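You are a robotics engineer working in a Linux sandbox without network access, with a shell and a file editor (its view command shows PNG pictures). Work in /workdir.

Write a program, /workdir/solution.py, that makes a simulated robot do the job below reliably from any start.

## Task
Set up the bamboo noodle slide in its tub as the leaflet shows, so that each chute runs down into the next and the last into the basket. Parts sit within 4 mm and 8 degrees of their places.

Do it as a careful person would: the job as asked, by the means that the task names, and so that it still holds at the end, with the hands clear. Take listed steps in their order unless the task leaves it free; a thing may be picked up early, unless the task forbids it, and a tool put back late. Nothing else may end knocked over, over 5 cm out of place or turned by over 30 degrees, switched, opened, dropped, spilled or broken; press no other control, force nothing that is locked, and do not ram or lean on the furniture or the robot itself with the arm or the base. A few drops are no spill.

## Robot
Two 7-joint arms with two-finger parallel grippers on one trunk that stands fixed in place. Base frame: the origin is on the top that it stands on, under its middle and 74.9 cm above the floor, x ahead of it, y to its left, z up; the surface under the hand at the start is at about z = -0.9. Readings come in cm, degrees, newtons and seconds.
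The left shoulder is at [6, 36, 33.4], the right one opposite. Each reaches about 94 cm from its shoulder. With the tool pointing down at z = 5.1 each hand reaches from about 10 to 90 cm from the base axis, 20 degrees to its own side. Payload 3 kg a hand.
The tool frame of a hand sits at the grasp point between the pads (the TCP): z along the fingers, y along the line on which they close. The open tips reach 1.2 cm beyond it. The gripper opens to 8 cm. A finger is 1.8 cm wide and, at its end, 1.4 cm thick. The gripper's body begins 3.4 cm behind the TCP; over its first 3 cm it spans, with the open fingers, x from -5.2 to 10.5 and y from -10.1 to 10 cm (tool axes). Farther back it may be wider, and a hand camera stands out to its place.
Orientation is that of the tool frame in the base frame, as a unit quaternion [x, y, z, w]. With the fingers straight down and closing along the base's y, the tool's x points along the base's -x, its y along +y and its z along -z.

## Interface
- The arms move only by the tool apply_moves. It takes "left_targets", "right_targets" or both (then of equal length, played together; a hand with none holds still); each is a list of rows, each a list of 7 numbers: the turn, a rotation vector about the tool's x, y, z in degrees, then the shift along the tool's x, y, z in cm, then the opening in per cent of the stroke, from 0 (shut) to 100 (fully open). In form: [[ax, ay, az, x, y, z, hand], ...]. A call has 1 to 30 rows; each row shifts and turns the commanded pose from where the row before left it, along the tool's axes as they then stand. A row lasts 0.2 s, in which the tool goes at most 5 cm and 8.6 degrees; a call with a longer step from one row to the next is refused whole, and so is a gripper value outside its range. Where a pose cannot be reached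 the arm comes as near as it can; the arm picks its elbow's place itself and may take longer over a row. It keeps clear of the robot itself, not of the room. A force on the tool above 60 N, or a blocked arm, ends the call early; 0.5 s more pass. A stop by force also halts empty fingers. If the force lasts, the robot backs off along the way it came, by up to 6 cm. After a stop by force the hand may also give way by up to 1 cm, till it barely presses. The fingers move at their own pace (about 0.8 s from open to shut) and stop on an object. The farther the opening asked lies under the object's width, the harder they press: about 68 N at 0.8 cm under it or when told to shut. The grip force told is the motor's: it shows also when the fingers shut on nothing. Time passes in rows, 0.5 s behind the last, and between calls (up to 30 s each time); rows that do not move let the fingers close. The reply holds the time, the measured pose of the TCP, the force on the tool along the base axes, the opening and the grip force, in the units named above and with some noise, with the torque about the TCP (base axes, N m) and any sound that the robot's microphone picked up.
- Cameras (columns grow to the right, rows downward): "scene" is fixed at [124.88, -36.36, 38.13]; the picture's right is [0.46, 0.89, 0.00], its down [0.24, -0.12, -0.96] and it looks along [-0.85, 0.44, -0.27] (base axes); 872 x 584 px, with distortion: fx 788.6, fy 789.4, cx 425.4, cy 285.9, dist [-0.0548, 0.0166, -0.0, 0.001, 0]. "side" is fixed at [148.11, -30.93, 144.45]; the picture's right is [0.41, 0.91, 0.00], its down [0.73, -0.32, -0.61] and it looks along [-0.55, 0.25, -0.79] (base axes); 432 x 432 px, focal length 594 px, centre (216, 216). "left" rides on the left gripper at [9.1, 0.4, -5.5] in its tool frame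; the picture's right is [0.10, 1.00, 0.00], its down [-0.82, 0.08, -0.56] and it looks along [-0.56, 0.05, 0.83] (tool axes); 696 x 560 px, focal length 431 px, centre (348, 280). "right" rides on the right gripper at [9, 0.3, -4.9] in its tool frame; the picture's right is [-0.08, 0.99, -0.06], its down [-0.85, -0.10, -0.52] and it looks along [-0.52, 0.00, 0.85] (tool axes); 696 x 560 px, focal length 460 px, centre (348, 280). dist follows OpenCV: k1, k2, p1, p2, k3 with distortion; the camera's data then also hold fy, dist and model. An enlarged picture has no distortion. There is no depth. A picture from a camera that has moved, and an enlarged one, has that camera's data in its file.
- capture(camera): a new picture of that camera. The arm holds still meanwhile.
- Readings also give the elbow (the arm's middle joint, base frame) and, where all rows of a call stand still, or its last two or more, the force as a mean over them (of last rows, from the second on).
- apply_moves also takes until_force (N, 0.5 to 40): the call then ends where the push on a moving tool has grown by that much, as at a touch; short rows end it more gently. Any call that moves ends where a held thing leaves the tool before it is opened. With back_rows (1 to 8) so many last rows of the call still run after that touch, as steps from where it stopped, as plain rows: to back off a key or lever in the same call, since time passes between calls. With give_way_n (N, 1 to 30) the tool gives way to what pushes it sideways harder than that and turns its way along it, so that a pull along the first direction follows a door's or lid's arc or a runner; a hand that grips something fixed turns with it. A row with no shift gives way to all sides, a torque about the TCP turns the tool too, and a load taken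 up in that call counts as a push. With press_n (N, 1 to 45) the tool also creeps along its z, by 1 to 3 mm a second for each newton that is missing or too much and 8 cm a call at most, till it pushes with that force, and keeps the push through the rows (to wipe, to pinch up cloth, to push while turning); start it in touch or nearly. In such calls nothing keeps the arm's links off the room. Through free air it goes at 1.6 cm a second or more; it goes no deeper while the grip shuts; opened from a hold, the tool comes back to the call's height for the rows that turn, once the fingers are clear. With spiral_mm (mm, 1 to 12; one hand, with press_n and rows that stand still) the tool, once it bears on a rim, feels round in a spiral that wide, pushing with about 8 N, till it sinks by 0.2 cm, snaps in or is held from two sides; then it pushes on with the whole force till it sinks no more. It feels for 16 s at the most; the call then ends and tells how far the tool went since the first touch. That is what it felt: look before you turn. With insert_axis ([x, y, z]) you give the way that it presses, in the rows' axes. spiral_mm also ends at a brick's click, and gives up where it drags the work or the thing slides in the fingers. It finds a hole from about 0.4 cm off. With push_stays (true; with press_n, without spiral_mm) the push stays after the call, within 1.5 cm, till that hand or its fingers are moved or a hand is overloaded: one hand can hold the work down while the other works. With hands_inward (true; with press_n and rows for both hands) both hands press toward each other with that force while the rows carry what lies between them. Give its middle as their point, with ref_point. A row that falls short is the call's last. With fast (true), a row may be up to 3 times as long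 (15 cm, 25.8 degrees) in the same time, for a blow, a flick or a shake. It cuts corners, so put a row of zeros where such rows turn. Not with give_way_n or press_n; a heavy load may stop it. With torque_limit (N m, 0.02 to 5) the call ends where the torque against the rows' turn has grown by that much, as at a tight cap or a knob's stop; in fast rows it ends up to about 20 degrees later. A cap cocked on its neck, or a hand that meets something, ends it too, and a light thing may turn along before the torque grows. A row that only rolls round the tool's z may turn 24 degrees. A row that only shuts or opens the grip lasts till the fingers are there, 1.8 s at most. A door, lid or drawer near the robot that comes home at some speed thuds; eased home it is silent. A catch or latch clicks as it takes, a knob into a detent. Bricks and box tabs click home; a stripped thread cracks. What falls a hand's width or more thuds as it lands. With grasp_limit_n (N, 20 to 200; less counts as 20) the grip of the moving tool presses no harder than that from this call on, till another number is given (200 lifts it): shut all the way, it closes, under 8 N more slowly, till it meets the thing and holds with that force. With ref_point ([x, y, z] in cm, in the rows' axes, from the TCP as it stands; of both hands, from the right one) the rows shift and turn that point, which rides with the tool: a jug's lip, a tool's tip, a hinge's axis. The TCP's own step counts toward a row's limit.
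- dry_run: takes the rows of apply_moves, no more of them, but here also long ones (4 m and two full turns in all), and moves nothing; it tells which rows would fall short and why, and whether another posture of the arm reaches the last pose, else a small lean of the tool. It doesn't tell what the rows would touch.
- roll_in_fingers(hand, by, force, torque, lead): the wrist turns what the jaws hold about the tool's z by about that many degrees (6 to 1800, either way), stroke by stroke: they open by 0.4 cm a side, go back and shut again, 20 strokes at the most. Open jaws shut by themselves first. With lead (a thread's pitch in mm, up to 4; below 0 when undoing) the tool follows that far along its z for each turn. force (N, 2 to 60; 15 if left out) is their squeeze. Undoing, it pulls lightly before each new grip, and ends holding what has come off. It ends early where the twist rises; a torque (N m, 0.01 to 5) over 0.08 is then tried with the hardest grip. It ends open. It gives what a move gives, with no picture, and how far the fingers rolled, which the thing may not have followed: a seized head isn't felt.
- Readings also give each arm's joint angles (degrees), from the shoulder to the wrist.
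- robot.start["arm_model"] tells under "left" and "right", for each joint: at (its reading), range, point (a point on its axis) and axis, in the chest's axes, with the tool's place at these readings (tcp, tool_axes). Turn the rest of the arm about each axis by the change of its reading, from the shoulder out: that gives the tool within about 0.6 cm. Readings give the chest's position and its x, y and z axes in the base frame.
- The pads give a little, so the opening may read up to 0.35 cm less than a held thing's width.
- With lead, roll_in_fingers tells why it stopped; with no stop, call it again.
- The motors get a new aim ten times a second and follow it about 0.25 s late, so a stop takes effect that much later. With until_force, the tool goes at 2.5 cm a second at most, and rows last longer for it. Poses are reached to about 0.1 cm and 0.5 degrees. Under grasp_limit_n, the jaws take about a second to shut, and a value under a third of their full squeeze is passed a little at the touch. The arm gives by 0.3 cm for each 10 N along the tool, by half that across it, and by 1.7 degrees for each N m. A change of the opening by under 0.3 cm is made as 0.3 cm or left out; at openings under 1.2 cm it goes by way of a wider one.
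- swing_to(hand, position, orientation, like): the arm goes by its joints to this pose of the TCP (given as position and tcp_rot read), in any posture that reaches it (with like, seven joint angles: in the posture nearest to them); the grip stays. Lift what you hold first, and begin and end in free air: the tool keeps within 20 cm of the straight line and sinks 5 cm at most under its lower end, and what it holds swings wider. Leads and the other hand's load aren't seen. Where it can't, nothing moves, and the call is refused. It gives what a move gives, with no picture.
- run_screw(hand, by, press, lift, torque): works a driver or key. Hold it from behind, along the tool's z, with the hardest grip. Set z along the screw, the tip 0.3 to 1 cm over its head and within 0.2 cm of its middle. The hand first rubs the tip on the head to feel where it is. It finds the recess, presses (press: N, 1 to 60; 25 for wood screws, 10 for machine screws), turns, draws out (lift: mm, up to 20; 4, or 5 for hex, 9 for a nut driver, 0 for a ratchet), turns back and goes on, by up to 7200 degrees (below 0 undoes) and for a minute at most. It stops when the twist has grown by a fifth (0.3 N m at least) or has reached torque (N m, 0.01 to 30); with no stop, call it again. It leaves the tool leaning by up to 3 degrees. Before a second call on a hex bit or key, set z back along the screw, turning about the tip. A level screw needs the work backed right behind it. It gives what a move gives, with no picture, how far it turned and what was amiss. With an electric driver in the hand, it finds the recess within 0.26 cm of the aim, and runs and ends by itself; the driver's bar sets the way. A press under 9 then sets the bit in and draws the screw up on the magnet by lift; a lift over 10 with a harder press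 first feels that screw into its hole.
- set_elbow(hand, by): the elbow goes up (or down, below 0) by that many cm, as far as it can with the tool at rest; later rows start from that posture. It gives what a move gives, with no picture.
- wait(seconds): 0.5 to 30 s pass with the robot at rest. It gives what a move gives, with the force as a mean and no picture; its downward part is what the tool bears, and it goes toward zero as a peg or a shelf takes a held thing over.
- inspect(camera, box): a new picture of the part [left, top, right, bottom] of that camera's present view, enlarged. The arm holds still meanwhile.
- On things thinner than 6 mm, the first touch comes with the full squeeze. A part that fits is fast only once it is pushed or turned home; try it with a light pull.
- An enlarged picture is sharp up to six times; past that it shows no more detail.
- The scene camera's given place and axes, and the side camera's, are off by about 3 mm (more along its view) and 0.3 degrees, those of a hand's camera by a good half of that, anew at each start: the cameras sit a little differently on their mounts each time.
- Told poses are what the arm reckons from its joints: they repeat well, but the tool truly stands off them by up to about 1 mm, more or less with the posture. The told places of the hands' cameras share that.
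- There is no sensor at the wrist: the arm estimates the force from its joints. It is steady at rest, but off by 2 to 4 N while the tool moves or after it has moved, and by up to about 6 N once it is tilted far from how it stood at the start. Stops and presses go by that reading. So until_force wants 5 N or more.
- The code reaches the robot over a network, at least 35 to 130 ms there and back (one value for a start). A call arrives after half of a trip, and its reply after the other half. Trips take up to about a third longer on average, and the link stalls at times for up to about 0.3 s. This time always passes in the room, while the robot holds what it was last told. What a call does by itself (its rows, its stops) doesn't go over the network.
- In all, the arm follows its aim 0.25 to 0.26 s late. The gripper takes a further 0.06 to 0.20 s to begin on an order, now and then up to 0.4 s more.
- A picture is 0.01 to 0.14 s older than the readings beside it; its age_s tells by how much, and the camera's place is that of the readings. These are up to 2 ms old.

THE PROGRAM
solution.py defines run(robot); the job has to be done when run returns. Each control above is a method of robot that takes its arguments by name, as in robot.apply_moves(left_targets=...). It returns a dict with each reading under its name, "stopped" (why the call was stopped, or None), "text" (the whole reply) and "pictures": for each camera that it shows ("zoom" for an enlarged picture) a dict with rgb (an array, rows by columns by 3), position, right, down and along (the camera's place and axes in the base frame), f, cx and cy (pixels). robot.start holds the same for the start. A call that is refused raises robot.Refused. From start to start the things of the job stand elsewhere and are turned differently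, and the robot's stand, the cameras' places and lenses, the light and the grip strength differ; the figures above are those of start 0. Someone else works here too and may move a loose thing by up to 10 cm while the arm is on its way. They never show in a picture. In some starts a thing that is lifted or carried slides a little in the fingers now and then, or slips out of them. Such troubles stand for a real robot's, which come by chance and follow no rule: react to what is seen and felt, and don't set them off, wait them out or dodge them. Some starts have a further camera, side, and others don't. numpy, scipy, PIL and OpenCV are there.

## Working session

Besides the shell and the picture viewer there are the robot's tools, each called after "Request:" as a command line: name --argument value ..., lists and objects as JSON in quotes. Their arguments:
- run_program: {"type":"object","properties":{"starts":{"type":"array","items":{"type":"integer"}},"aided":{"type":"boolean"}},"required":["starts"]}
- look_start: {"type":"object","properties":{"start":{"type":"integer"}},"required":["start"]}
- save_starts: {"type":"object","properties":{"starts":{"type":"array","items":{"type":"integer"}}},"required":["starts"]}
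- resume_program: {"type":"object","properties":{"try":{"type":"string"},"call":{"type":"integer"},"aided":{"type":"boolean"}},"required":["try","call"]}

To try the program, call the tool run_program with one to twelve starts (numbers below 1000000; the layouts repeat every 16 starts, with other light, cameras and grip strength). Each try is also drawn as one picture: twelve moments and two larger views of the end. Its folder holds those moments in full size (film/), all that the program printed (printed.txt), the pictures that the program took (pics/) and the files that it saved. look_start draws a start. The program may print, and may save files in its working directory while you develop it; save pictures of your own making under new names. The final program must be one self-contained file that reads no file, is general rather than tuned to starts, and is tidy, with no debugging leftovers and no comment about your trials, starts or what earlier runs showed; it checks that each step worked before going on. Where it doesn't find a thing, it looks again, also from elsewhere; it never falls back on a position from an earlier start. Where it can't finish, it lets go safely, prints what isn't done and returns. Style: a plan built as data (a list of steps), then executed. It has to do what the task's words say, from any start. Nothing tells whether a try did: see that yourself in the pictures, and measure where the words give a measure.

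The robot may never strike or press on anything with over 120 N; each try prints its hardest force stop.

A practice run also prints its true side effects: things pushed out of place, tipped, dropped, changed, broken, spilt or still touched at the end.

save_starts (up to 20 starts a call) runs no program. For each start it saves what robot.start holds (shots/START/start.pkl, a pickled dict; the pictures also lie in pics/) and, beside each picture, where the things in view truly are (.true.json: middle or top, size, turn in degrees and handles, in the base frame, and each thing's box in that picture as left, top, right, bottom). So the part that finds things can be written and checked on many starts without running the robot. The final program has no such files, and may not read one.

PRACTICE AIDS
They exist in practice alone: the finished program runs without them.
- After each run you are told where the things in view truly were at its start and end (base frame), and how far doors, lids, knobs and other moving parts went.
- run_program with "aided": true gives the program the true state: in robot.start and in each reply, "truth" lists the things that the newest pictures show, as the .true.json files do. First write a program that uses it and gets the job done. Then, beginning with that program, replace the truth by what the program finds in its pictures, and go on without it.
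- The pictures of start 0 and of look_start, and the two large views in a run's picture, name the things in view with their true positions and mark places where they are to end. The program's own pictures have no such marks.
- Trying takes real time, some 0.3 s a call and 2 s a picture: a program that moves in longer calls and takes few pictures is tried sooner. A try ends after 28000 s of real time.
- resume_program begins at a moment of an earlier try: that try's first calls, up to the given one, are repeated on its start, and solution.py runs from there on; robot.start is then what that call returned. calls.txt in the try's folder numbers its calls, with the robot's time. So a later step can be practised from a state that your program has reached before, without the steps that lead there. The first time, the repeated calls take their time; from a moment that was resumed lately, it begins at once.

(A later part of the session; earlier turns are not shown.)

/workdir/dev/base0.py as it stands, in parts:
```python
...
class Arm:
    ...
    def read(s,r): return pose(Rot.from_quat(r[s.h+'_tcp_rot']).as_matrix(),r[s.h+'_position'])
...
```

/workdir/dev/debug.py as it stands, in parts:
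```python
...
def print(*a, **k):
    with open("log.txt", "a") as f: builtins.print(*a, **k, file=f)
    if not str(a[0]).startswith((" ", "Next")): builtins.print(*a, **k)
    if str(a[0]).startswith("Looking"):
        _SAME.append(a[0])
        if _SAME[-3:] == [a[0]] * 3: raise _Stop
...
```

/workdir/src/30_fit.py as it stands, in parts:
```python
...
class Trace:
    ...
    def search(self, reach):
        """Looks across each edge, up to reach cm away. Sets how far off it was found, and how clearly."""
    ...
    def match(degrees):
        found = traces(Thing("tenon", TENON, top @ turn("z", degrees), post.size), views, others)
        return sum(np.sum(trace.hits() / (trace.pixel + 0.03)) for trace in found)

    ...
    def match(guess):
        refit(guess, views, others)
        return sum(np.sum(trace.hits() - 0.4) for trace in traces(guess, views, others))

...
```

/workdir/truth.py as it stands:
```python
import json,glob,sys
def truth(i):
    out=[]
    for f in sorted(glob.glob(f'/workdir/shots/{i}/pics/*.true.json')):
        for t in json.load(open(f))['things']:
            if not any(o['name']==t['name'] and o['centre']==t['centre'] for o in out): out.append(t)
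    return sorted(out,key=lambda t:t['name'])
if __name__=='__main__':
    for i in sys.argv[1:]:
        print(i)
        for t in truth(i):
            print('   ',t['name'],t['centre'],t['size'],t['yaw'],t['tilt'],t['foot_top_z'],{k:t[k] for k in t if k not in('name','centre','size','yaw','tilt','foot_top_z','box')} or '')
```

```bash
cd /workdir && cat src/55_grips.py src/60_scene.py; ls runs/027_start100/film; cat runs/027_start100/printed.txt | head -20
```

```text
# ---------------------------------------------------------------- ways to hold the parts

@dataclass
class Grip:
    T: np.ndarray       # the tool's pose in the part's frame
    width: float
    opening: float
    cost: float
    firm: bool = True   # good for seating the part, not only for moving it


def post_grips(height, size):
    width, top, length = 3.6 * size, height * size - 1.55, (height + 1.29) * size
    for yaw, spare in itertools.product(range(0, 360, 15), (2.4, 1.0)):
        for pitch in (0, 20, -20, 35, -35, 45, -45, 55, -55):           # by the top
            T = tool_pose(UP * top, yaw, pitch) @ shift(z=-0.35)
            yield Grip(T, width, width + spare, abs(pitch) / 20 + 1.5 / spare)
        pitches = (70, -70, 90, -90, 110, -110, 130, -130) if abs(wrap(yaw, 180)) < 35 else ()
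        for pitch, back in itertools.product(pitches, (0.2, 0.7)):
            cost = 1.5 / spare + 5 * back - 1
            for z in np.arange(top, 1, -2):                             # from the side, when it lies
                T = tool_pose(UP * z, yaw, pitch) @ shift(z=-back)
                yield Grip(T, width, width + spare, cost + abs(z - height / 2) / 3, False)
            if abs(pitch) == 90 and length + spare < 8:                 # by its ends
                T = tool_pose(UP * length / 2, yaw, pitch) @ shift(z=-back - 0.1) @ turn("z", 90)
                yield Grip(T, length, length + spare, cost + 2, False)


def basket_grips(size):
    for yaw in range(0, 360, 20):
        rim = turn("z", yaw) @ shift(0, 4.15 * size, 3.3 * size) @ turn("x", -20)
        for flip in (0, 180):    # by the rim, or by the foot
            yield Grip(rim @ turn("z", flip) @ DOWN, 0.4, 2.2, 0.0)
            yield Grip(turn("x", 180) @ tool_pose((0, 0, 0), yaw, 28) @ turn("z", flip), 6 * size, 8.0, 3.0, False)


def chute_grips(size):
    pipe = pose(PIPE[:3, :3], PIPE[:3, 3] * size)
    places, pitches = (2, 1, 0, -1, -2, 3.5, -3.5, 5, -5, 6.5, -6.5), (0, 15, -15, 30, -30, 42, -42)
    for flip, along, pitch in itertools.product((0, 180), places, pitches):
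        cost, firm = abs(along - 2) / 5 + max(abs(along) - 2, 0) / 2 + abs(pitch) / 20, abs(along) < 6
        over = turn("z", flip) @ DOWN @ shift(x=along)
        for roll, spare in itertools.product((0, 180), (2.0, 0.9)):    # across the trough
            yield Grip(pipe @ turn("x", roll) @ over @ shift(z=0.1) @ turn("y", pitch),
                       4.4 * size, 4.4 * size + spare, cost + 1.5 / spare, firm)
        for side in (1, -1):                                            # by one side wall
            yield Grip(pipe @ over @ shift(0, 1.97 * size * side, -0.1) @ turn("x", 9 * side) @ turn("y", pitch),
                       0.5, 1.4, cost + 4, firm)
    for flip in (90, -90):
        for roll in (0, 20, -20, 28, -28, 34, -34):                     # by the end wall
            T = pipe @ shift(-8.1 * size, 0, 0.15) @ turn("x", roll) @ turn("z", flip) @ DOWN
            yield Grip(T, 0.4, 2.0, 5, False)
        for roll, back, spare in itertools.product(range(90, 271, 10), (0.75, 1.3), (1.4, 0.8)):    # by the socket
            T = shift(z=0.25 * size) @ turn("x", roll) @ shift(z=back * np.sin(np.radians(roll)) ** 2)
            yield Grip(T @ turn("z", flip) @ DOWN, 2.8 * size, 2.8 * size + spare, 3 * back + 1.5 / spare, False)


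@functools.cache
def kit_grips(kind, size):
    """The grips in which the hand keeps off the rest of the part."""
    maker = {"basket": basket_grips, "chute": chute_grips}.get(kind) or functools.partial(post_grips, SHOULDER[kind])
    cloud = Thing(kind, SHAPES[kind], pose(), size).cloud
    return [grip for grip in maker(size) if hand_room(grip.T, grip.opening, cloud, body_margin=0.1) > 0.1]


def grips(part):
    """All grips for a part. Those of a round part are laid out by the room's axes, whatever its own turn."""
    if part.kind == "chute":
        return kit_grips(part.kind, part.size)
    first = turn("z", heading(part.T[2 if 20 < part.tilt < 160 else 0]))
    return [replace(grip, T=first @ grip.T) for grip in kit_grips(part.kind, part.size)]


# ---------------------------------------------------------------- what the robot knows of the table

# Where the left hand's camera looks (x, y), and the tool's yaw and pitch for it; the right hand mirrors this.
OVERVIEW = [(50, -5, -45, 12), (48, 3, 45, 28), (48, 12, 125, 10),
            (52, 34, 120, 14), (44, 40, 45, 30), (46, 36, -45, 14)]
OUTSKIRTS = [(26, 52, -45, 5), (32, 56, 45, 15), (64, 52, 45, 25),
             (68, 30, -45, 15), (68, 5, 45, 25), (32, 22, 125, 5)]


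class Scene:
    def __init__(self, robot):
        self.robot = robot
        self.hands = [Hand(robot, name) for name in ("left", "right")]
        self.camera = Camera("scene")
        self.tub = self.leaflet = self.trim = None
        self.parts = []     # all but the one in a hand
        self.seated = {}    # the part that sits in the place of each step that is done
        self.boards = []
        self.alarms = []    # where things stood that seemed to have moved
        self.effort = 0.0   # the highest cost of a transfer that is considered at present

    @property
    def things(self):
        return [thing for thing in (self.tub, self.leaflet, *self.parts) if thing]

    @property
    def slide(self):
        return [self.tub, *self.seated.values()]

    def obstacles(self, hand, without=None):
        other, = (each for each in self.hands if each is not hand)
        things = [*self.things, *self.boards, hand.stand, other.stand, *other.body()]
        return Obstacles([thing for thing in things if thing is not without], self.tub.T[2, 3] if self.tub else 0.0)

    def park(self, hand):
        if apart(hand.aim, hand.home)[0] > 1:
            hand.travel(hand.home, self.obstacles(hand))
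            hand.straighten()

    def view(self, picture, holder=None):
        """The picture of a hand's camera, or else of the scene camera."""
        blinds = [thing for hand in self.hands for thing in hand.body(hand is holder, girth=10)]
        if holder:
            return View(picture, holder.camera, blinds, holder.arm.slopes(holder.joints, picture["position"]))
        return View(picture, self.camera, blinds)

    def hand_view(self, hand):
        return self.view(self.robot.capture(camera=hand.name)["pictures"][hand.name], hand)

    def far_views(self, middle, radius):
        """The scene camera's enlarged picture of a ball, if it shows some of it."""
        whole = View(self.robot.start["pictures"]["scene"], self.camera)
        pixel, depth = whole.project(middle)
        box = np.clip(pixel + np.outer([-1, 1], [1, 0.8]) * radius * whole.f / depth, 0, whole.extent).astype(int)
        if np.min(box[1] - box[0]) < 40:
            return []
        return [self.view(self.robot.inspect(camera="scene", box=box.ravel().tolist())["pictures"]["zoom"])]

    def look_around(self, places):
        views = []
        for hand in self.hands:
            obstacles, hand.opening = self.obstacles(hand), 2.0
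            for x, y, yaw, pitch in places:
                target = np.array([x, y * hand.side + 4, 2.0])
                tool = hand.view_pose(target, 52, hand.arm.easy_yaw(target) + yaw * hand.side, pitch)
                if poses := hand.route(tool, obstacles):
                    hand.follow(poses)
                    views.append(self.hand_view(hand))
            self.park(hand)
        return views

    def calibrate(self, things, views, reaches):
        """Fits the errors of all cameras along with the poses and the size of these things."""
        cameras = [self.camera] + [hand.camera for hand in self.hands]
        fit(things, views, self.things, reaches, cameras, rigid=False, resize=True)
        self.trim = self.camera.errors

    def aim_scene_camera(self, things, far):
        """Finds which way the scene camera points, since that can be farther off than a fit reaches."""
        def match(errors):
            self.camera.errors = errors
            return sum(np.sum(trace.search(0.3).clear * np.exp(-(trace.off / 0.25) ** 2)) for trace in found)

        found = [trace for thing in things for trace in traces(thing, far, things)]
        turns = itertools.product(np.radians(np.linspace(-1.8, 1.8, 29)), repeat=2)
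        self.camera.errors = max((np.r_[tilt, pan, np.zeros(11)] for tilt, pan in turns), key=match)

    def find_fixtures(self, close, far):
        """Finds the tub and the leaflet. The first time, they serve to calibrate the cameras and their colours."""
        tub = find_tub(close, self.tub, self.parts)
        if not self.tub:
            self.calibrate([tub], close, COARSE + FINE)
        leaflet = find_leaflet(close, self.leaflet, tub, self.parts)
        if min(judge(tub, close, self.parts), leaflet.score) < LIKELY:
            return False
        if not self.tub:
            self.aim_scene_camera([tub, leaflet], far)
            self.calibrate([tub], close + far, FINE)
            balance_white(leaflet, close + far)
            self.tub = tub
        self.move_slide(tub.T)
        self.leaflet = leaflet
        return True

    def move_slide(self, T):
        change = T @ inverse(self.tub.T)
        for thing in self.slide:
            thing.T = change @ thing.T

    def in_tub(self, part, margin=0.0):
        return np.all(np.abs(self.tub.inward(part.middle)[:2]) - margin < TUB)

    def inland(self, points):
        """How far the points are inside the outline of all that stands on the table, where the table is sure to be."""
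        sides = ConvexHull(np.concatenate([thing.corners[:, :2] for thing in self.things + self.boards])).equations
        return -np.max(points[..., :2] @ sides[:, :2].T + sides[:, 2], axis=-1)

    def still_seated(self, views):
        """The seated parts that are seen to sit as they were left, and the posts that such chutes hide."""
        kept = {}
        for step, part in reversed(self.seated.items()):
            seen, others = part.at(part.T), [thing for thing in self.things if thing is not part]
            if any(upper.post == part.kind for upper in kept) or \
                    refit(seen, views, others) > LIKELY and misfit(seen, [part.T]) < 1:
                kept[step] = part
        return list(kept.values())

    def survey(self, plan):
        """Finds everything afresh with both hands' cameras, looking farther out if something is missing."""
        for hand in self.hands:
            self.park(hand)
        close = []
        for places in (OVERVIEW, OUTSKIRTS):
            close += self.look_around(places)
            far = self.far_views(np.array([45, 4, 8]), 62)
            if found := self.find_fixtures(close, far):
                hints, known = self.parts, self.still_seated(close + far)
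                self.parts = find_parts(close, far, self.tub, self.leaflet, known, hints)
                if not hints:
                    self.aim_scene_camera(self.things, far)
                    self.calibrate([self.tub, *self.parts], close + far, COARSE[1:] + FINE)
                if len(self.boards) < 2:
                    self.boards = find_boards(close, self.tub.T[2, 3], self.parts)
                self.take_stock(plan)
                debug("survey", self, close + far, self.things)  # DEBUG
                if len(self.parts) == KIT.total():
                    return
        if not found:
            raise Trouble("the tub and the leaflet are not to be seen")

    def take_stock(self, plan):
        """Works out which steps are done. A part that was seated before gets the whole tolerance."""
        before, self.seated = self.seated, {}
        for step in plan:
            for part in self.parts:
                if part.kind == step.kind and misfit(part, step.seats(self, part)) < (1.0 if step in before else 0.8):
                    self.seated[step] = part

    def check_unmoved(self, things, views, blinds=(), share=0.45):
        """Raises Trouble if a thing is in plain view but not in its place, unless it was found there again before."""
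        for thing in things:
            others = [other for other in (*self.things, *blinds) if other is not thing]
            clear = [trace.view for trace in traces(thing, views, others) if trace.share > share]
            if clear and all(np.linalg.norm(thing.middle - place) > 0.6 for place in self.alarms):
                found = best_fit(copies([thing]), clear, others, (0.4,) + FINE)
                print(f"      unmoved {thing.kind} {found.score:.2f}", end="\n" if thing is things[-1] else "")  # DEBUG
                if found.score < 0.33:
                    debug("moved", self, views, [found])  # DEBUG
                    self.alarms.append(thing.middle)
                    raise Trouble(f"the {thing.name} is no longer where it was")

    def measure_slide(self, views, part):
        """Finds the tub again, which shifts easily, and trims the scene camera to agree with the hand's."""
        self.camera.errors, others = self.trim, [part, self.leaflet, *self.parts]
        stay, *aside = jogged(self.tub)
        fit([stay], views, others, (0.4,) + FINE)
        best = best_fit(aside, views, others, COARSE + FINE[2:])
        if best.score > judge(stay, views, others) + 0.04 and abs(best.T - stay.T)[2, 3] < 0.2:
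            print("      tub jumps", (best.T - self.tub.T)[:3, 3], best.score, stay.score)  # DEBUG
            self.move_slide(best.T)
        fit(self.slide, views, others, (0.4,) + FINE, [self.camera])
        self.check_unmoved([self.tub], views, [part])

    def look_closely(self, hand, part, guesses=()):
        """Measures a part from the hand and from afar. In the tub, the slide is measured in the same pictures."""
        views = [self.hand_view(hand)]
        if self.in_tub(part):
            views += self.far_views((part.middle + self.tub.middle) / 2 + UP, 22)
            self.measure_slide(views, part)
        else:
            views += self.far_views(part.middle, 19)
        refit(part, views, self.things, guesses, tenon_shows=not hand.load)
        if part.kind == "chute" and part.tilt > 8 and not hand.load:
            turn_to_wall(part, views, [thing for thing in self.things if thing is not part])
        debug("close", self, views, [part] + [t for t in self.slide if t is not part])  # DEBUG
        if judge(part, views, self.things) < LIKELY:
            raise Trouble(f"the {part.name} is not where it should be")
        return views


def misfit(part, seats):
    """How far the part is from the nearest of the seats, as a share of the 4 mm and 8 degrees allowed.

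    The turn of a round part doesn't count: a post that is down on its square peg can't be turned wrongly.
    """
    seats = [seat if part.kind == "chute" else twisted_like(seat, part.T) for seat in seats]
    return min((np.max(np.divide(apart(part.T, seat), (0.4, 8.0))) for seat in seats), default=np.inf)


00_0s.png
01_38s.png
02_65s.png
03_128s.png
04_184s.png
05_230s.png
06_356s.png
07_471s.png
08_670s.png
09_955s.png
10_1066s.png
11_1242s.png
Next: basket into the ring.
Next: tall post onto its peg.
Looking again: stopped in row 20 (left hand): the held thing left the tool; the commanded pose is now the measured one.
Next: tall post onto its peg.
Looking again: its part is out of sight or out of reach.
Next: tall post onto its peg.
Looking again: its part is out of sight or out of reach.
Next: tall post onto its peg.
Looking again: its part is out of sight or out of reach.
Next: tall post onto its peg.
Looking again: its part is out of sight or out of reach.
Next: tall post onto its peg.
Not done: tall post onto its peg; medium post onto its peg; short post onto its peg; chute onto the short post, running into the basket; chute onto the medium post, running into the low chute; chute onto the tall post, running into the middle chute
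```

```bash
cd /workdir && cat dev/debug.py dev/stress.py && cat dev/sim.py && cat log.sh && grep -l "left the tool" runs/*/log.txt | wc -l
```

```text
import time, pickle
np.set_printoptions(suppress=True, linewidth=200, precision=2)
_N = [0]
def _draw(view, things, everything):
    im = view.rgb[..., ::-1].clip(0, 255).astype('u1').copy()
    for th in things:
        for t in traces(th, [view], everything):
            for p, x in zip(*(lambda h: (view.project(t.points)[0], h))(t.hits())):
                cv2.circle(im, tuple(int(v) for v in p * 16), 18, (0, 0, 255) if x < .4 else (255, 255, 0), -1, cv2.LINE_AA, 4)
    return im
def debug(tag, scene, views, things):
    _N[0] += 1
    show = things if tag != 'close' else things[:2]
    print(f"      [{_N[0]} {tag} t={max(h.reply['t'] for h in scene.hands):.0f} cpu={time.process_time():.0f}]", ("\n         " if tag == 'survey' else " | ").join(
        f"{t.kind} {t.score:.2f} {t.middle.round(2)} yaw {heading(t.T[:3, 0]):.1f} tilt {t.tilt:.1f}" for t in show))
    every = list(dict.fromkeys([*things, *scene.things]))
    if tag == 'survey' and _N[0] > 1 and (len(scene.parts) < 7 or any(p.tilt > 8 or p.score < .5 for p in scene.parts)) and _N[1:] != [1] * 5:
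        _N.append(1)
        raw = lambda t: (t.kind, t.shape.quads if t.kind in ('robot', 'board') else None, t.T, t.size)
        pickle.dump(dict(things=[raw(t) for t in things], seated={PLAN.index(k): things.index(v) for k, v in scene.seated.items()}, boards=[raw(b) for b in scene.boards],
            views=[(v.camera.name, v.told @ inverse(v.told), v.T, v.f, v.centre, cv2.imencode('.png', (v.rgb * .8).clip(0, 255).round().astype('u1'))[1], [raw(b) for b in v.blinds]) for v in views]), open(f"s{_N[0]:03d}.pkl", "wb"))
    if tag == 'survey': views = [views[1], views[4], views[-3], views[-1]]
    ims = [_draw(v, things, every) for v in views]
    ims = [cv2.resize(i, (int(i.shape[1] * 560 / i.shape[0]), 560), interpolation=cv2.INTER_AREA) for i in ims]
    cv2.imwrite(f"d{_N[0]:03d}_{tag}.jpg", np.hstack(ims))
SPARE_ROUNDS = 6
import builtins
_SAME = []
def print(*a, **k):
    with open("log.txt", "a") as f: builtins.print(*a, **k, file=f)
    if not str(a[0]).startswith((" ", "Next")): builtins.print(*a, **k)
    if str(a[0]).startswith("Looking"):
        _SAME.append(a[0])
        if _SAME[-3:] == [a[0]] * 3: raise _Stop
class _Stop(BaseException): pass
_run = run
def run(robot):
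    try: _run(robot)
    except _Stop: builtins.print("GAVE UP")
SPARE_ROUNDS = 30

class _Proxy:
    def __init__(s, robot):
        s.r, s.n = robot, 0
        s.rng = np.random.default_rng(int(abs(sum(robot.start["pictures"]["scene"]["rgb"][::9, ::9].ravel().astype(int)))) + _SEED)
        s.todo = set(s.rng.choice(7, 3, replace=False, p=_P).tolist()); s.pick = -1; s.armed = False
    def __getattr__(s, k): return getattr(s.r, k)
    def apply_moves(s, **k):
        key = "left_targets" if "left_targets" in k else "right_targets"; rows = k[key]
        if "grasp_limit_n" in k:
            s.armed = _STEP[0] in s.todo; s.todo.discard(_STEP[0])
            r = s.r.apply_moves(**k); s.w = r[key[:-7] + "gripper_width"]; return r
        if s.armed and len(k) == 1 and len(rows) > 9 and rows[0][6] == 0:
            if len(rows) == 30 and s.rng.random() < .3: return s.r.apply_moves(**k)
            s.armed = False
            n = min(28, int(s.rng.integers(3, len(rows) + 1))); rows = (rows + [[0] * 7] * 3)[:n + 2]
            rows = rows[:n - 1] + [r[:6] + [min(100, (s.w + 1.0) * 12.5)] for r in rows[n - 1:]]
            s.r.apply_moves(**{key: rows})
            r = s.r.apply_moves(**{key: [[0] * 7]}); r["stopped"] = f"TEST DROP in row {n}"
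            return r
        return s.r.apply_moves(**k)
_STEP, _SEED, _P = [0], 0, [.1, .14, .14, .14, .16, .16, .16]
_work_on, _run2 = work_on, run
def work_on(scene, step):
    _STEP[0] = PLAN.index(step); _work_on(scene, step)
def run(robot): _run2(_Proxy(robot))
SPARE_ROUNDS = 30
"""Kinematic stand-in for the robot: exercises the planner without pictures."""
import sys,pickle,os,time,io,contextlib
sys.path.insert(0,'/workdir'); os.chdir('/workdir')
import glob
exec(''.join(open(f).read() for f in sorted(glob.glob('src/*.py'))))
from truth import truth
np.set_printoptions(suppress=True,linewidth=200,precision=2)
def debug(*a): pass
class Fake:
    class Refused(Exception): pass
    def __init__(s,n):
        s.start=pickle.load(open(f'shots/{n if os.path.exists(f"shots/{n}") else n%16}/start.pkl','rb')); s.r={k:v for k,v in s.start.items() if k!='pictures'}; s.r['stopped']=None
        s.h={k:Hand(s,k) for k in('left','right')}; s.aim={k:h.tool for k,h in s.h.items()}; s.rows=0; s.minslack=99
    def put(s,k,T,j):
        s.aim[k]=T; s.r[k+'_position']=T[:3,3].tolist(); s.r[k+'_tcp_rot']=Rotation.from_matrix(T[:3,:3]).as_quat().tolist(); s.r[k+'_joint angles']=list(j)
    def apply_moves(s,left_targets=None,right_targets=None,**o):
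        k,rows=('left',left_targets) if left_targets else ('right',right_targets)
        for r in rows:
            s.rows+=1
            assert np.linalg.norm(r[:3])<8.6 and np.linalg.norm(r[3:6])<5,r
            T=s.aim[k]@pose(spin(np.radians(r[:3])),r[3:6]); j=s.h[k].arm.solve(np.array(s.r[k+'_joint angles']),T,9)
            s.minslack=min(s.minslack,s.h[k].arm.slack(j))
            if j is None: print('UNREACHED'); break
            s.put(k,T,j); s.r[k+'_gripper_width']=r[6]/12.5 if r[6] else s.width
        if o.get('until_force')==6 and rows[0][6]==0 and s.drag: return dict(s.r,stopped='as much as was asked')
        return dict(s.r)
    drag=False
    def dry_run(s,**k): return {'text':''}
    def swing_to(s,hand,position,orientation,like):
        s.put(hand,pose(Rotation.from_quat(orientation).as_matrix(),position),like); return dict(s.r)
def world(n):
    alt={1:17,4:20,7:23,14:30,15:47}.get(n,n)
    T=truth(alt)
    tb=[x for x in T if 'tub' in x['name']][0]; s=tb['size'][0]/27; z=tb['foot_top_z'][0]
    if os.path.exists(f'tmp/found{alt}.pkl'): th=[Thing(k,SHAPES[k],M,sz) for k,M,sz in pickle.load(open(f'tmp/found{alt}.pkl','rb'))[0]]; z=th[0].T[2,3]
    else:
        th=[Thing('tub',SHAPES['tub'],shift(*tb['centre'][:2],z)@turn('z',tb['yaw']),s)]
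        L=[x for x in T+truth(alt+16) if 'leaflet' in x['name']]; L=L[0] if L else {'centre':[20,4],'yaw':90}
        th.append(Thing('leaflet',SHAPES['leaflet'],shift(*L['centre'][:2],z)@turn('z',L['yaw']-90)))
        for x in T:
            k={'bamboo chute':'chute','catch basket':'basket'}.get(x['name'],x['name'].split()[0])
            if k in KIT and 'board' not in x['name']: th.append(Thing(k,SHAPES[k],shift(*x['centre'][:2],x['foot_top_z'][0])@turn('z',x['yaw']),s))
    B=[]
    for x in T+truth(alt+16 if alt<16 else alt-16):
        if 'board' in x['name'] and not any(np.linalg.norm(b.T[:2,3]-x['centre'][:2])<5 for b in B):
            w,l=x['size'][:2]; f=block(w/2,l/2,.8)
            if 'chute' in x['name']:
                for y in (-l/3,0,l/3): f+=block(.7,.7,.8,at=shift(0,y,.8))
            B.append(Thing('board',Shape(f,.6),shift(*x['centre'][:2],z)@turn('z',x['yaw'])))
    if os.path.exists(f'tmp/boards{alt}.pkl'): B=[Thing('board',Shape([(q,0) for q in Q],.6),M) for Q,M in pickle.load(open(f'tmp/boards{alt}.pkl','rb'))]
    return alt,th,B,None
def simulate(n,change=None,verbose=False):
    alt,th,B,F=world(n); rb=Fake(alt)
    if change: change(th,B)
    def survey(self,plan):
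        for h in self.hands: self.park(h)
        if not self.tub: self.tub,self.leaflet,*self.parts=th; self.boards=B
        self.take_stock(plan)
    def look(self,hand,part,g=()):
        if len(g) and hand.opening==0 and not hand.load:
            d=(g[-1]-part.T)[:3,3]; a=part.T[:3,2]; part.T=shift(*d-(part.kind in SHOULDER)*(d-a*(d@a))/2)@part.T
        if part in self.parts and 3<part.tilt<30: part.T=righted(part).T
        if len(g)==2 and not hand.load and part.kind=='chute' and 100<part.tilt<110: part.T=righted(part,76).T
        if len(g)==2 and not hand.load and part.kind=='basket' and 95<part.tilt<105: part.T=righted(part,45).T
        return []
    Scene.survey=survey; Scene.look_closely=look; Scene.check_unmoved=lambda *a,**k:None; Scene.far_views=lambda *a:[]; Scene.hand_view=lambda *a:None
    g=globals(); g['judge']=lambda *a:1.0; g['best_fit']=lambda *a:type('X',(),{'score':1.0}); g['SPARE_ROUNDS']=8
    if '_pick' not in g: g['_pick']=g['pick_up']
    def pk(scene,hand,part,grip): rb.width=grip.width; _pick(scene,hand,part,grip)
    g['pick_up']=pk
    if '_drag' not in g: g['_drag']=g['drag_clear']
    def dg(scene,part):
        rb.drag=True; rb.width=0
        try: return _drag(scene,part)
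        finally: rb.drag=False
    g['drag_clear']=dg
    out=io.StringIO(); t=time.time()
    if '_work' not in g: g['_work']=g['work_on']
    first=[]
    def wk(scene,step):
        first.append(PLAN.index(step))
        if '-one' in sys.argv and first[-1]>first[0]: print('set up'); raise KeyboardInterrupt
        if out.getvalue().count('out of sight')>0: raise KeyboardInterrupt
        _work(scene,step)
    g['work_on']=wk
    with contextlib.redirect_stdout(out), contextlib.suppress(KeyboardInterrupt): run(rb)
    L=[l for l in out.getvalue().splitlines() if not any(w in l for w in('settle','in hand','   at ','touched','left at','gripped'))]
    ok='set up' in L[-1]
    print(n,'OK' if ok else 'FAIL','cpu %.0f'%(time.time()-t),'nr',sum('no route' in l for l in L),'tr',sum('Looking again' in l for l in L),' '.join('DRAG' if 'drag' in l else l.split()[1][0]+(':' if 'STOP' not in l else '~')+l.split()[2][0]+l.split('cost ')[1].split('.')[0] for l in L if 'reach' in l and 'cost' in l),flush=True)
    if verbose or not ok: print('\n'.join(l for l in (L if verbose else dict.fromkeys(L)) if verbose or 'Looking' in l))
    return ok
if __name__=='__main__':
    v='-v' in sys.argv
    for n in [int(a) for a in sys.argv[1:] if a!='-v'] or range(16): simulate(n,None,v)
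#!/bin/bash
for d in "$@"; do echo "== $d"; python3 - "$d" <<'PY'
import sys,re
sv=False
for l in open(sys.argv[1]+'/log.txt'):
    l=re.sub(r' +',' ',l.rstrip())
    if ' survey t=' in l: print(l.split(' t=')[0]+']',end=''); sv=True; n=0; continue
    if sv:
        m=re.match(r' (\w+) (\S+) (\[.*\]) yaw (\S+) tilt (\S+)',l)
        if m:
            n+=1
            if float(m[5])>5 or float(m[2])<.5: print(' %s %s %s y%s t%s;'%m.groups(),end='')
            continue
        print(' n=%d'%(n-1)); sv=False
    if 'left at' in l:
        v=[abs(float(x)) for x in re.findall(r'-?\d+\.\d*',l)]
        if max(v[:3])>.25 or v[3]>4: print(l)
    elif 'reach' in l: print(re.sub(r'grip \d+ ','',l))
    elif re.search("Looking|Not done|set up|no route|Error|Traceback|sticks|jumps|gone| moved t|let down",l): print(l[:110])
PY
done
23
```

```bash
cd /workdir && cat > dev/dropstats.py <<'EOF'
import re,glob,numpy as np
num=lambda s:np.array([float(x) for x in re.findall(r'-?\d+\.?\d*',s)])
rows=[]
for f in sorted(glob.glob('runs/*/log.txt')):
    L=open(f).read().splitlines()
    last=None;top=None
    for i,l in enumerate(L):
        m=re.match(r'\s+reach (\w+) (\w+) (\[.*?\])',l)
        if m: last=(m[1],m[2],num(m[3]),'STOP' in l,re.search(r'lean (\d+)',l)[1]);top=None
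        m=re.search(r'rows (\d+) top (\d+)',l)
        if m: top=(int(m[1]),int(m[2]))
        if l.startswith('Looking again') and ('left the tool' in l or 'TEST DROP' in l):
            row=int(re.search(r'row (\d+)',l)[1])
            j=next((j for j in range(i,len(L)) if 'survey t=' in L[j]),None)
            if j is None: continue
            tub=num(re.search(r'tub \S+ (\[.*?\])',L[j])[1])
            found=[]
            for k in range(j+1,j+10):
                m=re.match(r'\s+(\w+) (\S+) (\[.*\]) yaw (\S+) tilt (\S+)',L[k]) if k<len(L) else None
                if not m: break
                if m[1]==last[1]: found.append((num(m[3]),float(m[5])))
            if last[1]=='chute': 
                if len(found)<3: found=[]
                found=sorted(found,key=lambda x:-x[1])[:1]
            d=None
            if found:
                p=found[0][0][:2];a=last[2][:2];b=tub[:2];t=np.clip((p-a)@(b-a)/((b-a)@(b-a)+1e-9),0,1);d=np.linalg.norm(p-a-t*(b-a))
            rows.append((last[1],f.split('/')[1],'TEST' if 'TEST' in l else 'nat',row,top,last[3],last[4],None if d is None else round(d),found[0][0].round().tolist() if found else None,found[0][1] if found else None))
for r in sorted(rows,key=lambda r:(r[0],r[4] or (0,0))): 
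    if r[0]!='chute' or r[7] is None or r[7]>12: print(*r)
from collections import Counter
print(Counter((r[0],r[2]) for r in rows))
EOF
python3 dev/dropstats.py
```

```text
basket 017_start52 TEST 12 (16, 10) False 20 2 [56.0, 9.0, 2.0] 0.5
basket 021_start68 nat 7 (19, 14) False 21 0 [59.0, -3.0, 2.0] 11.5
basket 017_start62 TEST 3 (20, 11) False 20 0 [58.0, -20.0, 3.0] 0.4
basket 013_start36 TEST 14 (22, 14) False 20 2 [57.0, 0.0, 3.0] 49.2
basket 015_start48 TEST 16 (22, 14) False 20 3 [52.0, 7.0, 2.0] 0.4
basket 015_start43 TEST 26 (25, 10) False 20 4 [55.0, 1.0, 3.0] 0.4
basket 022_start75 TEST 12 (25, 10) False 20 0 [59.0, -24.0, 3.0] 0.8
basket 013_start42 TEST 9 (25, 14) False 20 1 [56.0, -22.0, 2.0] 12.8
basket 022_start73 nat 13 (26, 11) False 20 2 [50.0, -26.0, 3.0] 0.1
basket 013_start33 TEST 28 (28, 14) False 20 1 [54.0, -3.0, 3.0] 0.5
basket 015_start33 TEST 28 (28, 14) False 20 1 [53.0, -3.0, 3.0] 0.4
basket 017_start58 TEST 11 (28, 14) False 20 3 [55.0, -12.0, -1.0] 170.2
basket 022_start74 TEST 7 (28, 14) False 20 1 [53.0, -22.0, 2.0] 5.8
basket 022_start81 TEST 28 (28, 14) False 20 1 [54.0, -3.0, 3.0] 0.5
basket 022_start73 TEST 28 (28, 15) False 20 8 [47.0, -30.0, 3.0] 0.2
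basket 022_start95 TEST 4 (31, 14) False 20 0 [59.0, -18.0, 3.0] 0.2
basket 017_start54 TEST 27 (37, 10) False 20 1 [58.0, -4.0, 1.0] 0.1
basket 022_start83 TEST 14 (53, 15) False 20 6 [51.0, -21.0, 3.0] 60.9
chute 022_start94 nat 5 None True 14 None None None
chute 017_start62 nat 5 (21, 11) True 22 28 [53.0, -26.0, 2.0] 75.6
chute 013_start45 TEST 23 (23, 21) False 8 15 [24.0, 48.0, 2.0] 69.6
chute 011_start40 nat 30 (36, 12) True 8 31 [49.0, -29.0, 2.0] 75.7
chute 017_start62 nat 21 (36, 15) True 41 27 [58.0, -52.0, 2.0] 75.9
chute 015_start48 nat 1 (37, 31) False 8 26 [44.0, 38.0, 3.0] 0.4
chute 022_start94 TEST 15 (49, 17) False 8 None None None
chute 015_start40 TEST 17 (50, 25) True 4 39 [65.0, -34.0, 2.0] 72.2
chute 017_start49 nat 15 (51, 27) True 34 29 [58.0, 60.0, 2.0] 74.8
chute 017_start55 TEST 26 (61, 33) True 41 None None None
chute 013_start40 TEST 25 (72, 20) False 8 14 [48.0, 32.0, 3.0] 86.8
medium 017_start62 TEST 6 (28, 21) False 0 0 [45.0, -20.0, 7.0] 0.1
medium 015_start48 TEST 12 (30, 26) False 0 1 [46.0, 4.0, 6.0] 0.1
medium 022_start72 TEST 9 (31, 26) False 0 7 [43.0, -23.0, 2.0] 90.0
medium 022_start93 TEST 28 (33, 20) False 0 2 [45.0, 17.0, 2.0] 90.1
medium 022_start95 TEST 28 (33, 21) False 0 4 [47.0, 6.0, 3.0] 90.0
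medium 011_start40 nat 6 (36, 21) False 0 8 [47.0, 9.0, 7.0] 0.1
medium 011_start37 nat 8 (37, 20) False 0 16 [60.0, -22.0, 6.0] 0.4
medium 017_start53 TEST 25 (37, 20) False 0 7 [56.0, 10.0, 6.0] 0.0
medium 013_start33 TEST 8 (41, 20) False 0 17 [54.0, 22.0, 3.0] 109.4
medium 015_start33 TEST 8 (41, 20) False 0 6 [50.0, 11.0, 7.0] 15.8
medium 017_start49 TEST 20 (41, 20) False 0 2 [47.0, -18.0, 6.0] 0.1
medium 022_start86 TEST 12 (48, 26) False 0 1 [47.0, -3.0, 1.0] 90.3
medium 013_start36 TEST 3 (49, 20) False 0 0 [44.0, -13.0, 6.0] 0.1
medium 022_start73 TEST 11 (49, 22) False 0 5 [52.0, 1.0, 8.0] 0.1
medium 022_start75 TEST 3 (53, 32) False 0 1 [43.0, -14.0, 7.0] 0.1
medium 015_start50 TEST 15 (54, 27) False 0 1 [50.0, 3.0, 3.0] 89.8
short 011_start32 nat 5 None False 0 0 [56.0, -14.0, 3.0] 0.3
short 011_start36 nat 5 None False 0 1 [52.0, -14.0, 3.0] 0.3
short 021_start68 nat 12 (13, 8) True 0 11 [36.0, -8.0, 1.0] 89.4
short 011_start40 nat 26 (26, 15) False 1 9 [53.0, 10.0, 3.0] 90.0
short 011_start34 nat 7 (28, 15) False 1 2 [47.0, -28.0, 4.0] 0.4
short 021_start65 nat 12 (28, 15) False 0 5 [58.0, -18.0, 4.0] 0.4
short 011_start40 nat 7 (29, 14) True 1 None None None
short 017_start62 nat 8 (31, 15) False 0 3 [63.0, -34.0, 4.0] 0.3
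short 022_start94 TEST 4 (32, 15) False 1 6 [54.0, -34.0, 2.0] 89.9
short 015_start48 nat 10 (34, 14) False 0 4 [61.0, -14.0, 3.0] 0.2
short 017_start61 TEST 4 (34, 14) False 1 2 [59.0, -12.0, 3.0] 0.4
short 022_start73 nat 7 (34, 16) False 0 0 [42.0, -39.0, 4.0] 0.6
short 017_start51 TEST 10 (35, 14) False 0 4 [61.0, -15.0, 2.0] 89.7
short 022_start93 TEST 14 (35, 14) False 0 10 [62.0, 0.0, 1.0] 89.3
short 022_start75 TEST 24 (35, 15) False 1 11 [54.0, 18.0, 3.0] 89.6
short 022_start75 nat 8 (37, 14) True 15 32 [49.0, -23.0, 3.0] 89.8
short 022_start94 nat 19 (39, 15) False 0 6 [54.0, -16.0, 4.0] 22.0
short 022_start82 TEST 23 (41, 15) False 0 9 [57.0, -15.0, 4.0] 0.3
short 017_start49 TEST 3 (43, 15) False 0 17 [67.0, 3.0, 3.0] 0.2
short 021_start68 nat 14 (44, 20) False 0 2 [45.0, -1.0, 1.0] 89.6
short 022_start93 nat 12 (45, 14) False 0 None None None
short 022_start75 nat 16 (50, 21) False 0 5 [53.0, -14.0, 4.0] 0.5
short 021_start68 nat 5 (57, 13) True 45 1 [61.0, -5.0, 2.0] 90.4
tall 015_start40 nat 5 None False 0 0 [43.0, -26.0, 9.0] 0.1
tall 022_start73 nat 5 None False 0 0 [36.0, -32.0, 10.0] 0.1
tall 022_start82 TEST 19 (19, 23) False 0 2 [42.0, -16.0, 10.0] 0.1
tall 015_start50 TEST 11 (21, 23) False 0 1 [48.0, 2.0, 3.0] 90.1
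tall 017_start55 TEST 15 (21, 23) False 0 5 [56.0, 15.0, 2.0] 89.7
tall 022_start72 TEST 16 (21, 26) False 0 1 [45.0, -15.0, 5.0] 89.9
tall 022_start74 TEST 3 (22, 26) False 0 11 [24.0, -30.0, 1.0] 89.9
tall 022_start86 TEST 9 (22, 26) False 0 1 [49.0, 15.0, 2.0] 89.7
tall 022_start81 TEST 9 (24, 26) False 0 13 [31.0, -9.0, 2.0] 89.9
tall 017_start62 TEST 26 (28, 24) False 0 6 [54.0, -28.0, 10.0] 0.1
tall 022_start94 TEST 11 (28, 24) False 0 1 [50.0, -22.0, 10.0] 0.0
tall 021_start64 nat 30 (29, 26) False 0 3 [48.0, 12.0, 3.0] 82.9
tall 022_start73 TEST 3 (36, 40) False 0 0 [36.0, -32.0, 10.0] 0.2
Counter({('chute', 'TEST'): 38, ('chute', 'nat'): 23, ('short', 'nat'): 16, ('basket', 'TEST'): 16, ('medium', 'TEST'): 14, ('tall', 'TEST'): 10, ('short', 'TEST'): 7, ('tall', 'nat'): 3, ('medium', 'nat'): 2, ('basket', 'nat'): 2})
```

```bash
cd /workdir && cat > dev/check_end.py <<'EOF'
"""checks pasted end poses: start, tub(x y z yaw), basket, short, medium, tall, chutes low, middle, top"""
import sys,numpy as np
P=np.array([(-7.63,-6),(2.1,-7),(7.5,2.1),(-1.51,7.51)])
for l in open(sys.argv[1]):
    n,*v=map(float,l.split()); v=np.array(v).reshape(8,4); t=v[0]; a=np.radians(t[3])
    q=(v[1:,:2]-t[:2])@np.array([[np.cos(a),-np.sin(a)],[np.sin(a),np.cos(a)]])
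    s=(v[7,2]-v[5,2])/11.6
    e=np.linalg.norm(q-np.r_[P,P[1:]]*s,axis=1); z=(v[1:,2]-t[2])/s
    y=[(v[k,3]-t[3]+45)%90-45 for k in (2,3,4)]+[(v[k,3]-t[3]-d+180)%360-180 for k,d in ((5,180),(6,-90),(7,0))]
    print(int(n),'size %.2f'%s,'xy err',e.round(2),'z',z.round(1),'yaw',np.array(y).astype(int))
EOF
cat > tmp/end027.txt <<'EOF'
101 49.3 12.1 0.9 29 45.6 3.4 2.5 0 54.5 7.1 3.6 119 54.7 17.5 6.4 -150 44.4 17.8 9.3 118 54.5 7.2 8.3 -151 54.6 17.6 13.9 -61 44.3 17.8 19.6 29
102 49.6 13.6 0.8 91 55.8 6.0 2.4 0 56.6 15.9 3.5 -88 47.3 21.0 6.4 2 42.2 11.9 9.3 92 56.6 16.0 8.3 -88 47.2 21.0 14.1 2 42.2 11.8 19.9 92
103 50.8 14.0 1.1 74 54.5 4.6 2.8 0 58.4 14.0 3.9 163 50.9 22.1 7.0 -16 42.9 14.6 10.0 164 58.5 14.1 8.9 -106 50.8 22.1 14.9 -16 42.8 14.5 21.0 74
104 49.2 1.2 1.5 112 57.2 -3.3 3.1 0 54.7 5.5 4.1 112 44.7 7.0 6.9 112 43.2 -2.8 9.6 -69 54.6 5.6 8.7 -68 44.6 6.9 14.2 22 43.2 -3.0 19.7 112
105 49.2 -2.7 1.5 79 54.0 -11.8 3.3 0 57.1 -1.9 4.5 -100 48.6 5.7 7.6 -11 41.0 -2.7 10.7 170 57.1 -1.8 9.6 -101 48.5 5.7 15.8 -11 41.0 -2.8 22.1 79
106 49.1 -4.2 1.1 87 54.7 -12.1 2.8 0 56.2 -2.5 3.9 177 47.4 3.3 6.7 -3 41.6 -5.3 9.6 -5 56.2 -2.3 8.6 -93 47.3 3.3 14.3 -3 41.6 -5.5 20.1 87
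107 49.5 8.1 1.5 91 55.4 1.0 3.0 0 56.1 10.2 4.1 1 47.4 15.1 6.8 1 42.5 6.5 9.6 91 56.1 10.3 8.6 -89 47.2 15.1 14.1 1 42.5 6.4 19.5 91
108 44.9 18.0 0.9 99 52.2 11.3 2.6 0 51.6 21.2 3.7 -171 41.5 25.3 6.7 8 37.5 15.4 9.6 97 51.6 21.3 8.6 -81 41.4 25.3 14.5 9 37.5 15.2 20.5 99
109 43.0 15.4 0.8 108 51.2 9.9 2.5 0 49.1 19.6 3.6 -73 38.7 22.0 6.6 107 36.2 11.7 9.5 108 49.0 19.7 8.4 -72 38.6 22.0 14.3 18 36.2 11.6 20.2 108
110 50.3 1.4 1.5 83 55.5 -7.4 3.2 0 57.8 2.7 4.4 173 49.1 9.4 7.4 -96 42.3 0.8 10.4 173 57.8 2.8 9.3 -97 49.0 9.4 15.4 -7 42.2 0.7 21.5 83
111 51.0 8.3 1.3 78 55.3 -0.4 3.0 0 58.3 8.9 4.1 78 50.4 16.1 7.0 -101 43.3 8.3 9.9 169 58.3 9.0 8.9 -102 50.3 16.1 14.7 -11 43.3 8.2 20.5 78
EOF
python3 dev/check_end.py tmp/end027.txt; cp -r src tmp/src_ctx7; cp solution.py tmp/solution_run027.py
```

```text
101 size 0.97 xy err [0.04 0.11 0.07 0.07 0.13 0.2  0.17] z [ 1.6  2.8  5.6  8.6  7.6 13.3 19.2] yaw [ 0  1 -1  0  0  0]
102 size 1.00 xy err [0.1  0.09 0.09 0.1  0.18 0.18 0.18] z [ 1.6  2.7  5.6  8.5  7.5 13.3 19.1] yaw [1 1 1 1 1 1]
103 size 1.04 xy err [0.12 0.1  0.05 0.08 0.08 0.06 0.15] z [ 1.6  2.7  5.7  8.5  7.5 13.2 19.1] yaw [-1  0  0  0  0  0]
104 size 0.95 xy err [0.08 0.1  0.05 0.07 0.07 0.17 0.22] z [ 1.7  2.7  5.7  8.5  7.6 13.4 19.2] yaw [ 0  0 -1  0  0  0]
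105 size 1.08 xy err [0.21 0.07 0.09 0.08 0.13 0.04 0.07] z [ 1.7  2.8  5.7  8.5  7.5 13.3 19.1] yaw [1 0 1 0 0 0]
106 size 0.99 xy err [0.07 0.06 0.04 0.01 0.19 0.12 0.2 ] z [ 1.7  2.8  5.6  8.6  7.6 13.3 19.2] yaw [ 0  0 -2  0  0  0]
107 size 0.94 xy err [0.14 0.06 0.01 0.07 0.13 0.2  0.16] z [ 1.6  2.8  5.6  8.6  7.6 13.4 19.2] yaw [0 0 0 0 0 0]
108 size 1.03 xy err [0.07 0.08 0.08 0.14 0.07 0.17 0.07] z [ 1.7  2.7  5.7  8.5  7.5 13.3 19.1] yaw [ 0 -1 -2  0  0  0]
109 size 1.02 xy err [0.01 0.03 0.09 0.12 0.13 0.01 0.02] z [ 1.7  2.8  5.7  8.6  7.5 13.3 19.1] yaw [-1 -1  0  0  0  0]
110 size 1.05 xy err [0.11 0.08 0.1  0.04 0.13 0.12 0.11] z [ 1.6  2.8  5.6  8.5  7.4 13.2 19. ] yaw [0 1 0 0 0 0]
111 size 1.00 xy err [0.02 0.02 0.11 0.09 0.1  0.21 0.19] z [ 1.7  2.8  5.7  8.6  7.6 13.4 19.2] yaw [0 1 1 0 1 0]
```

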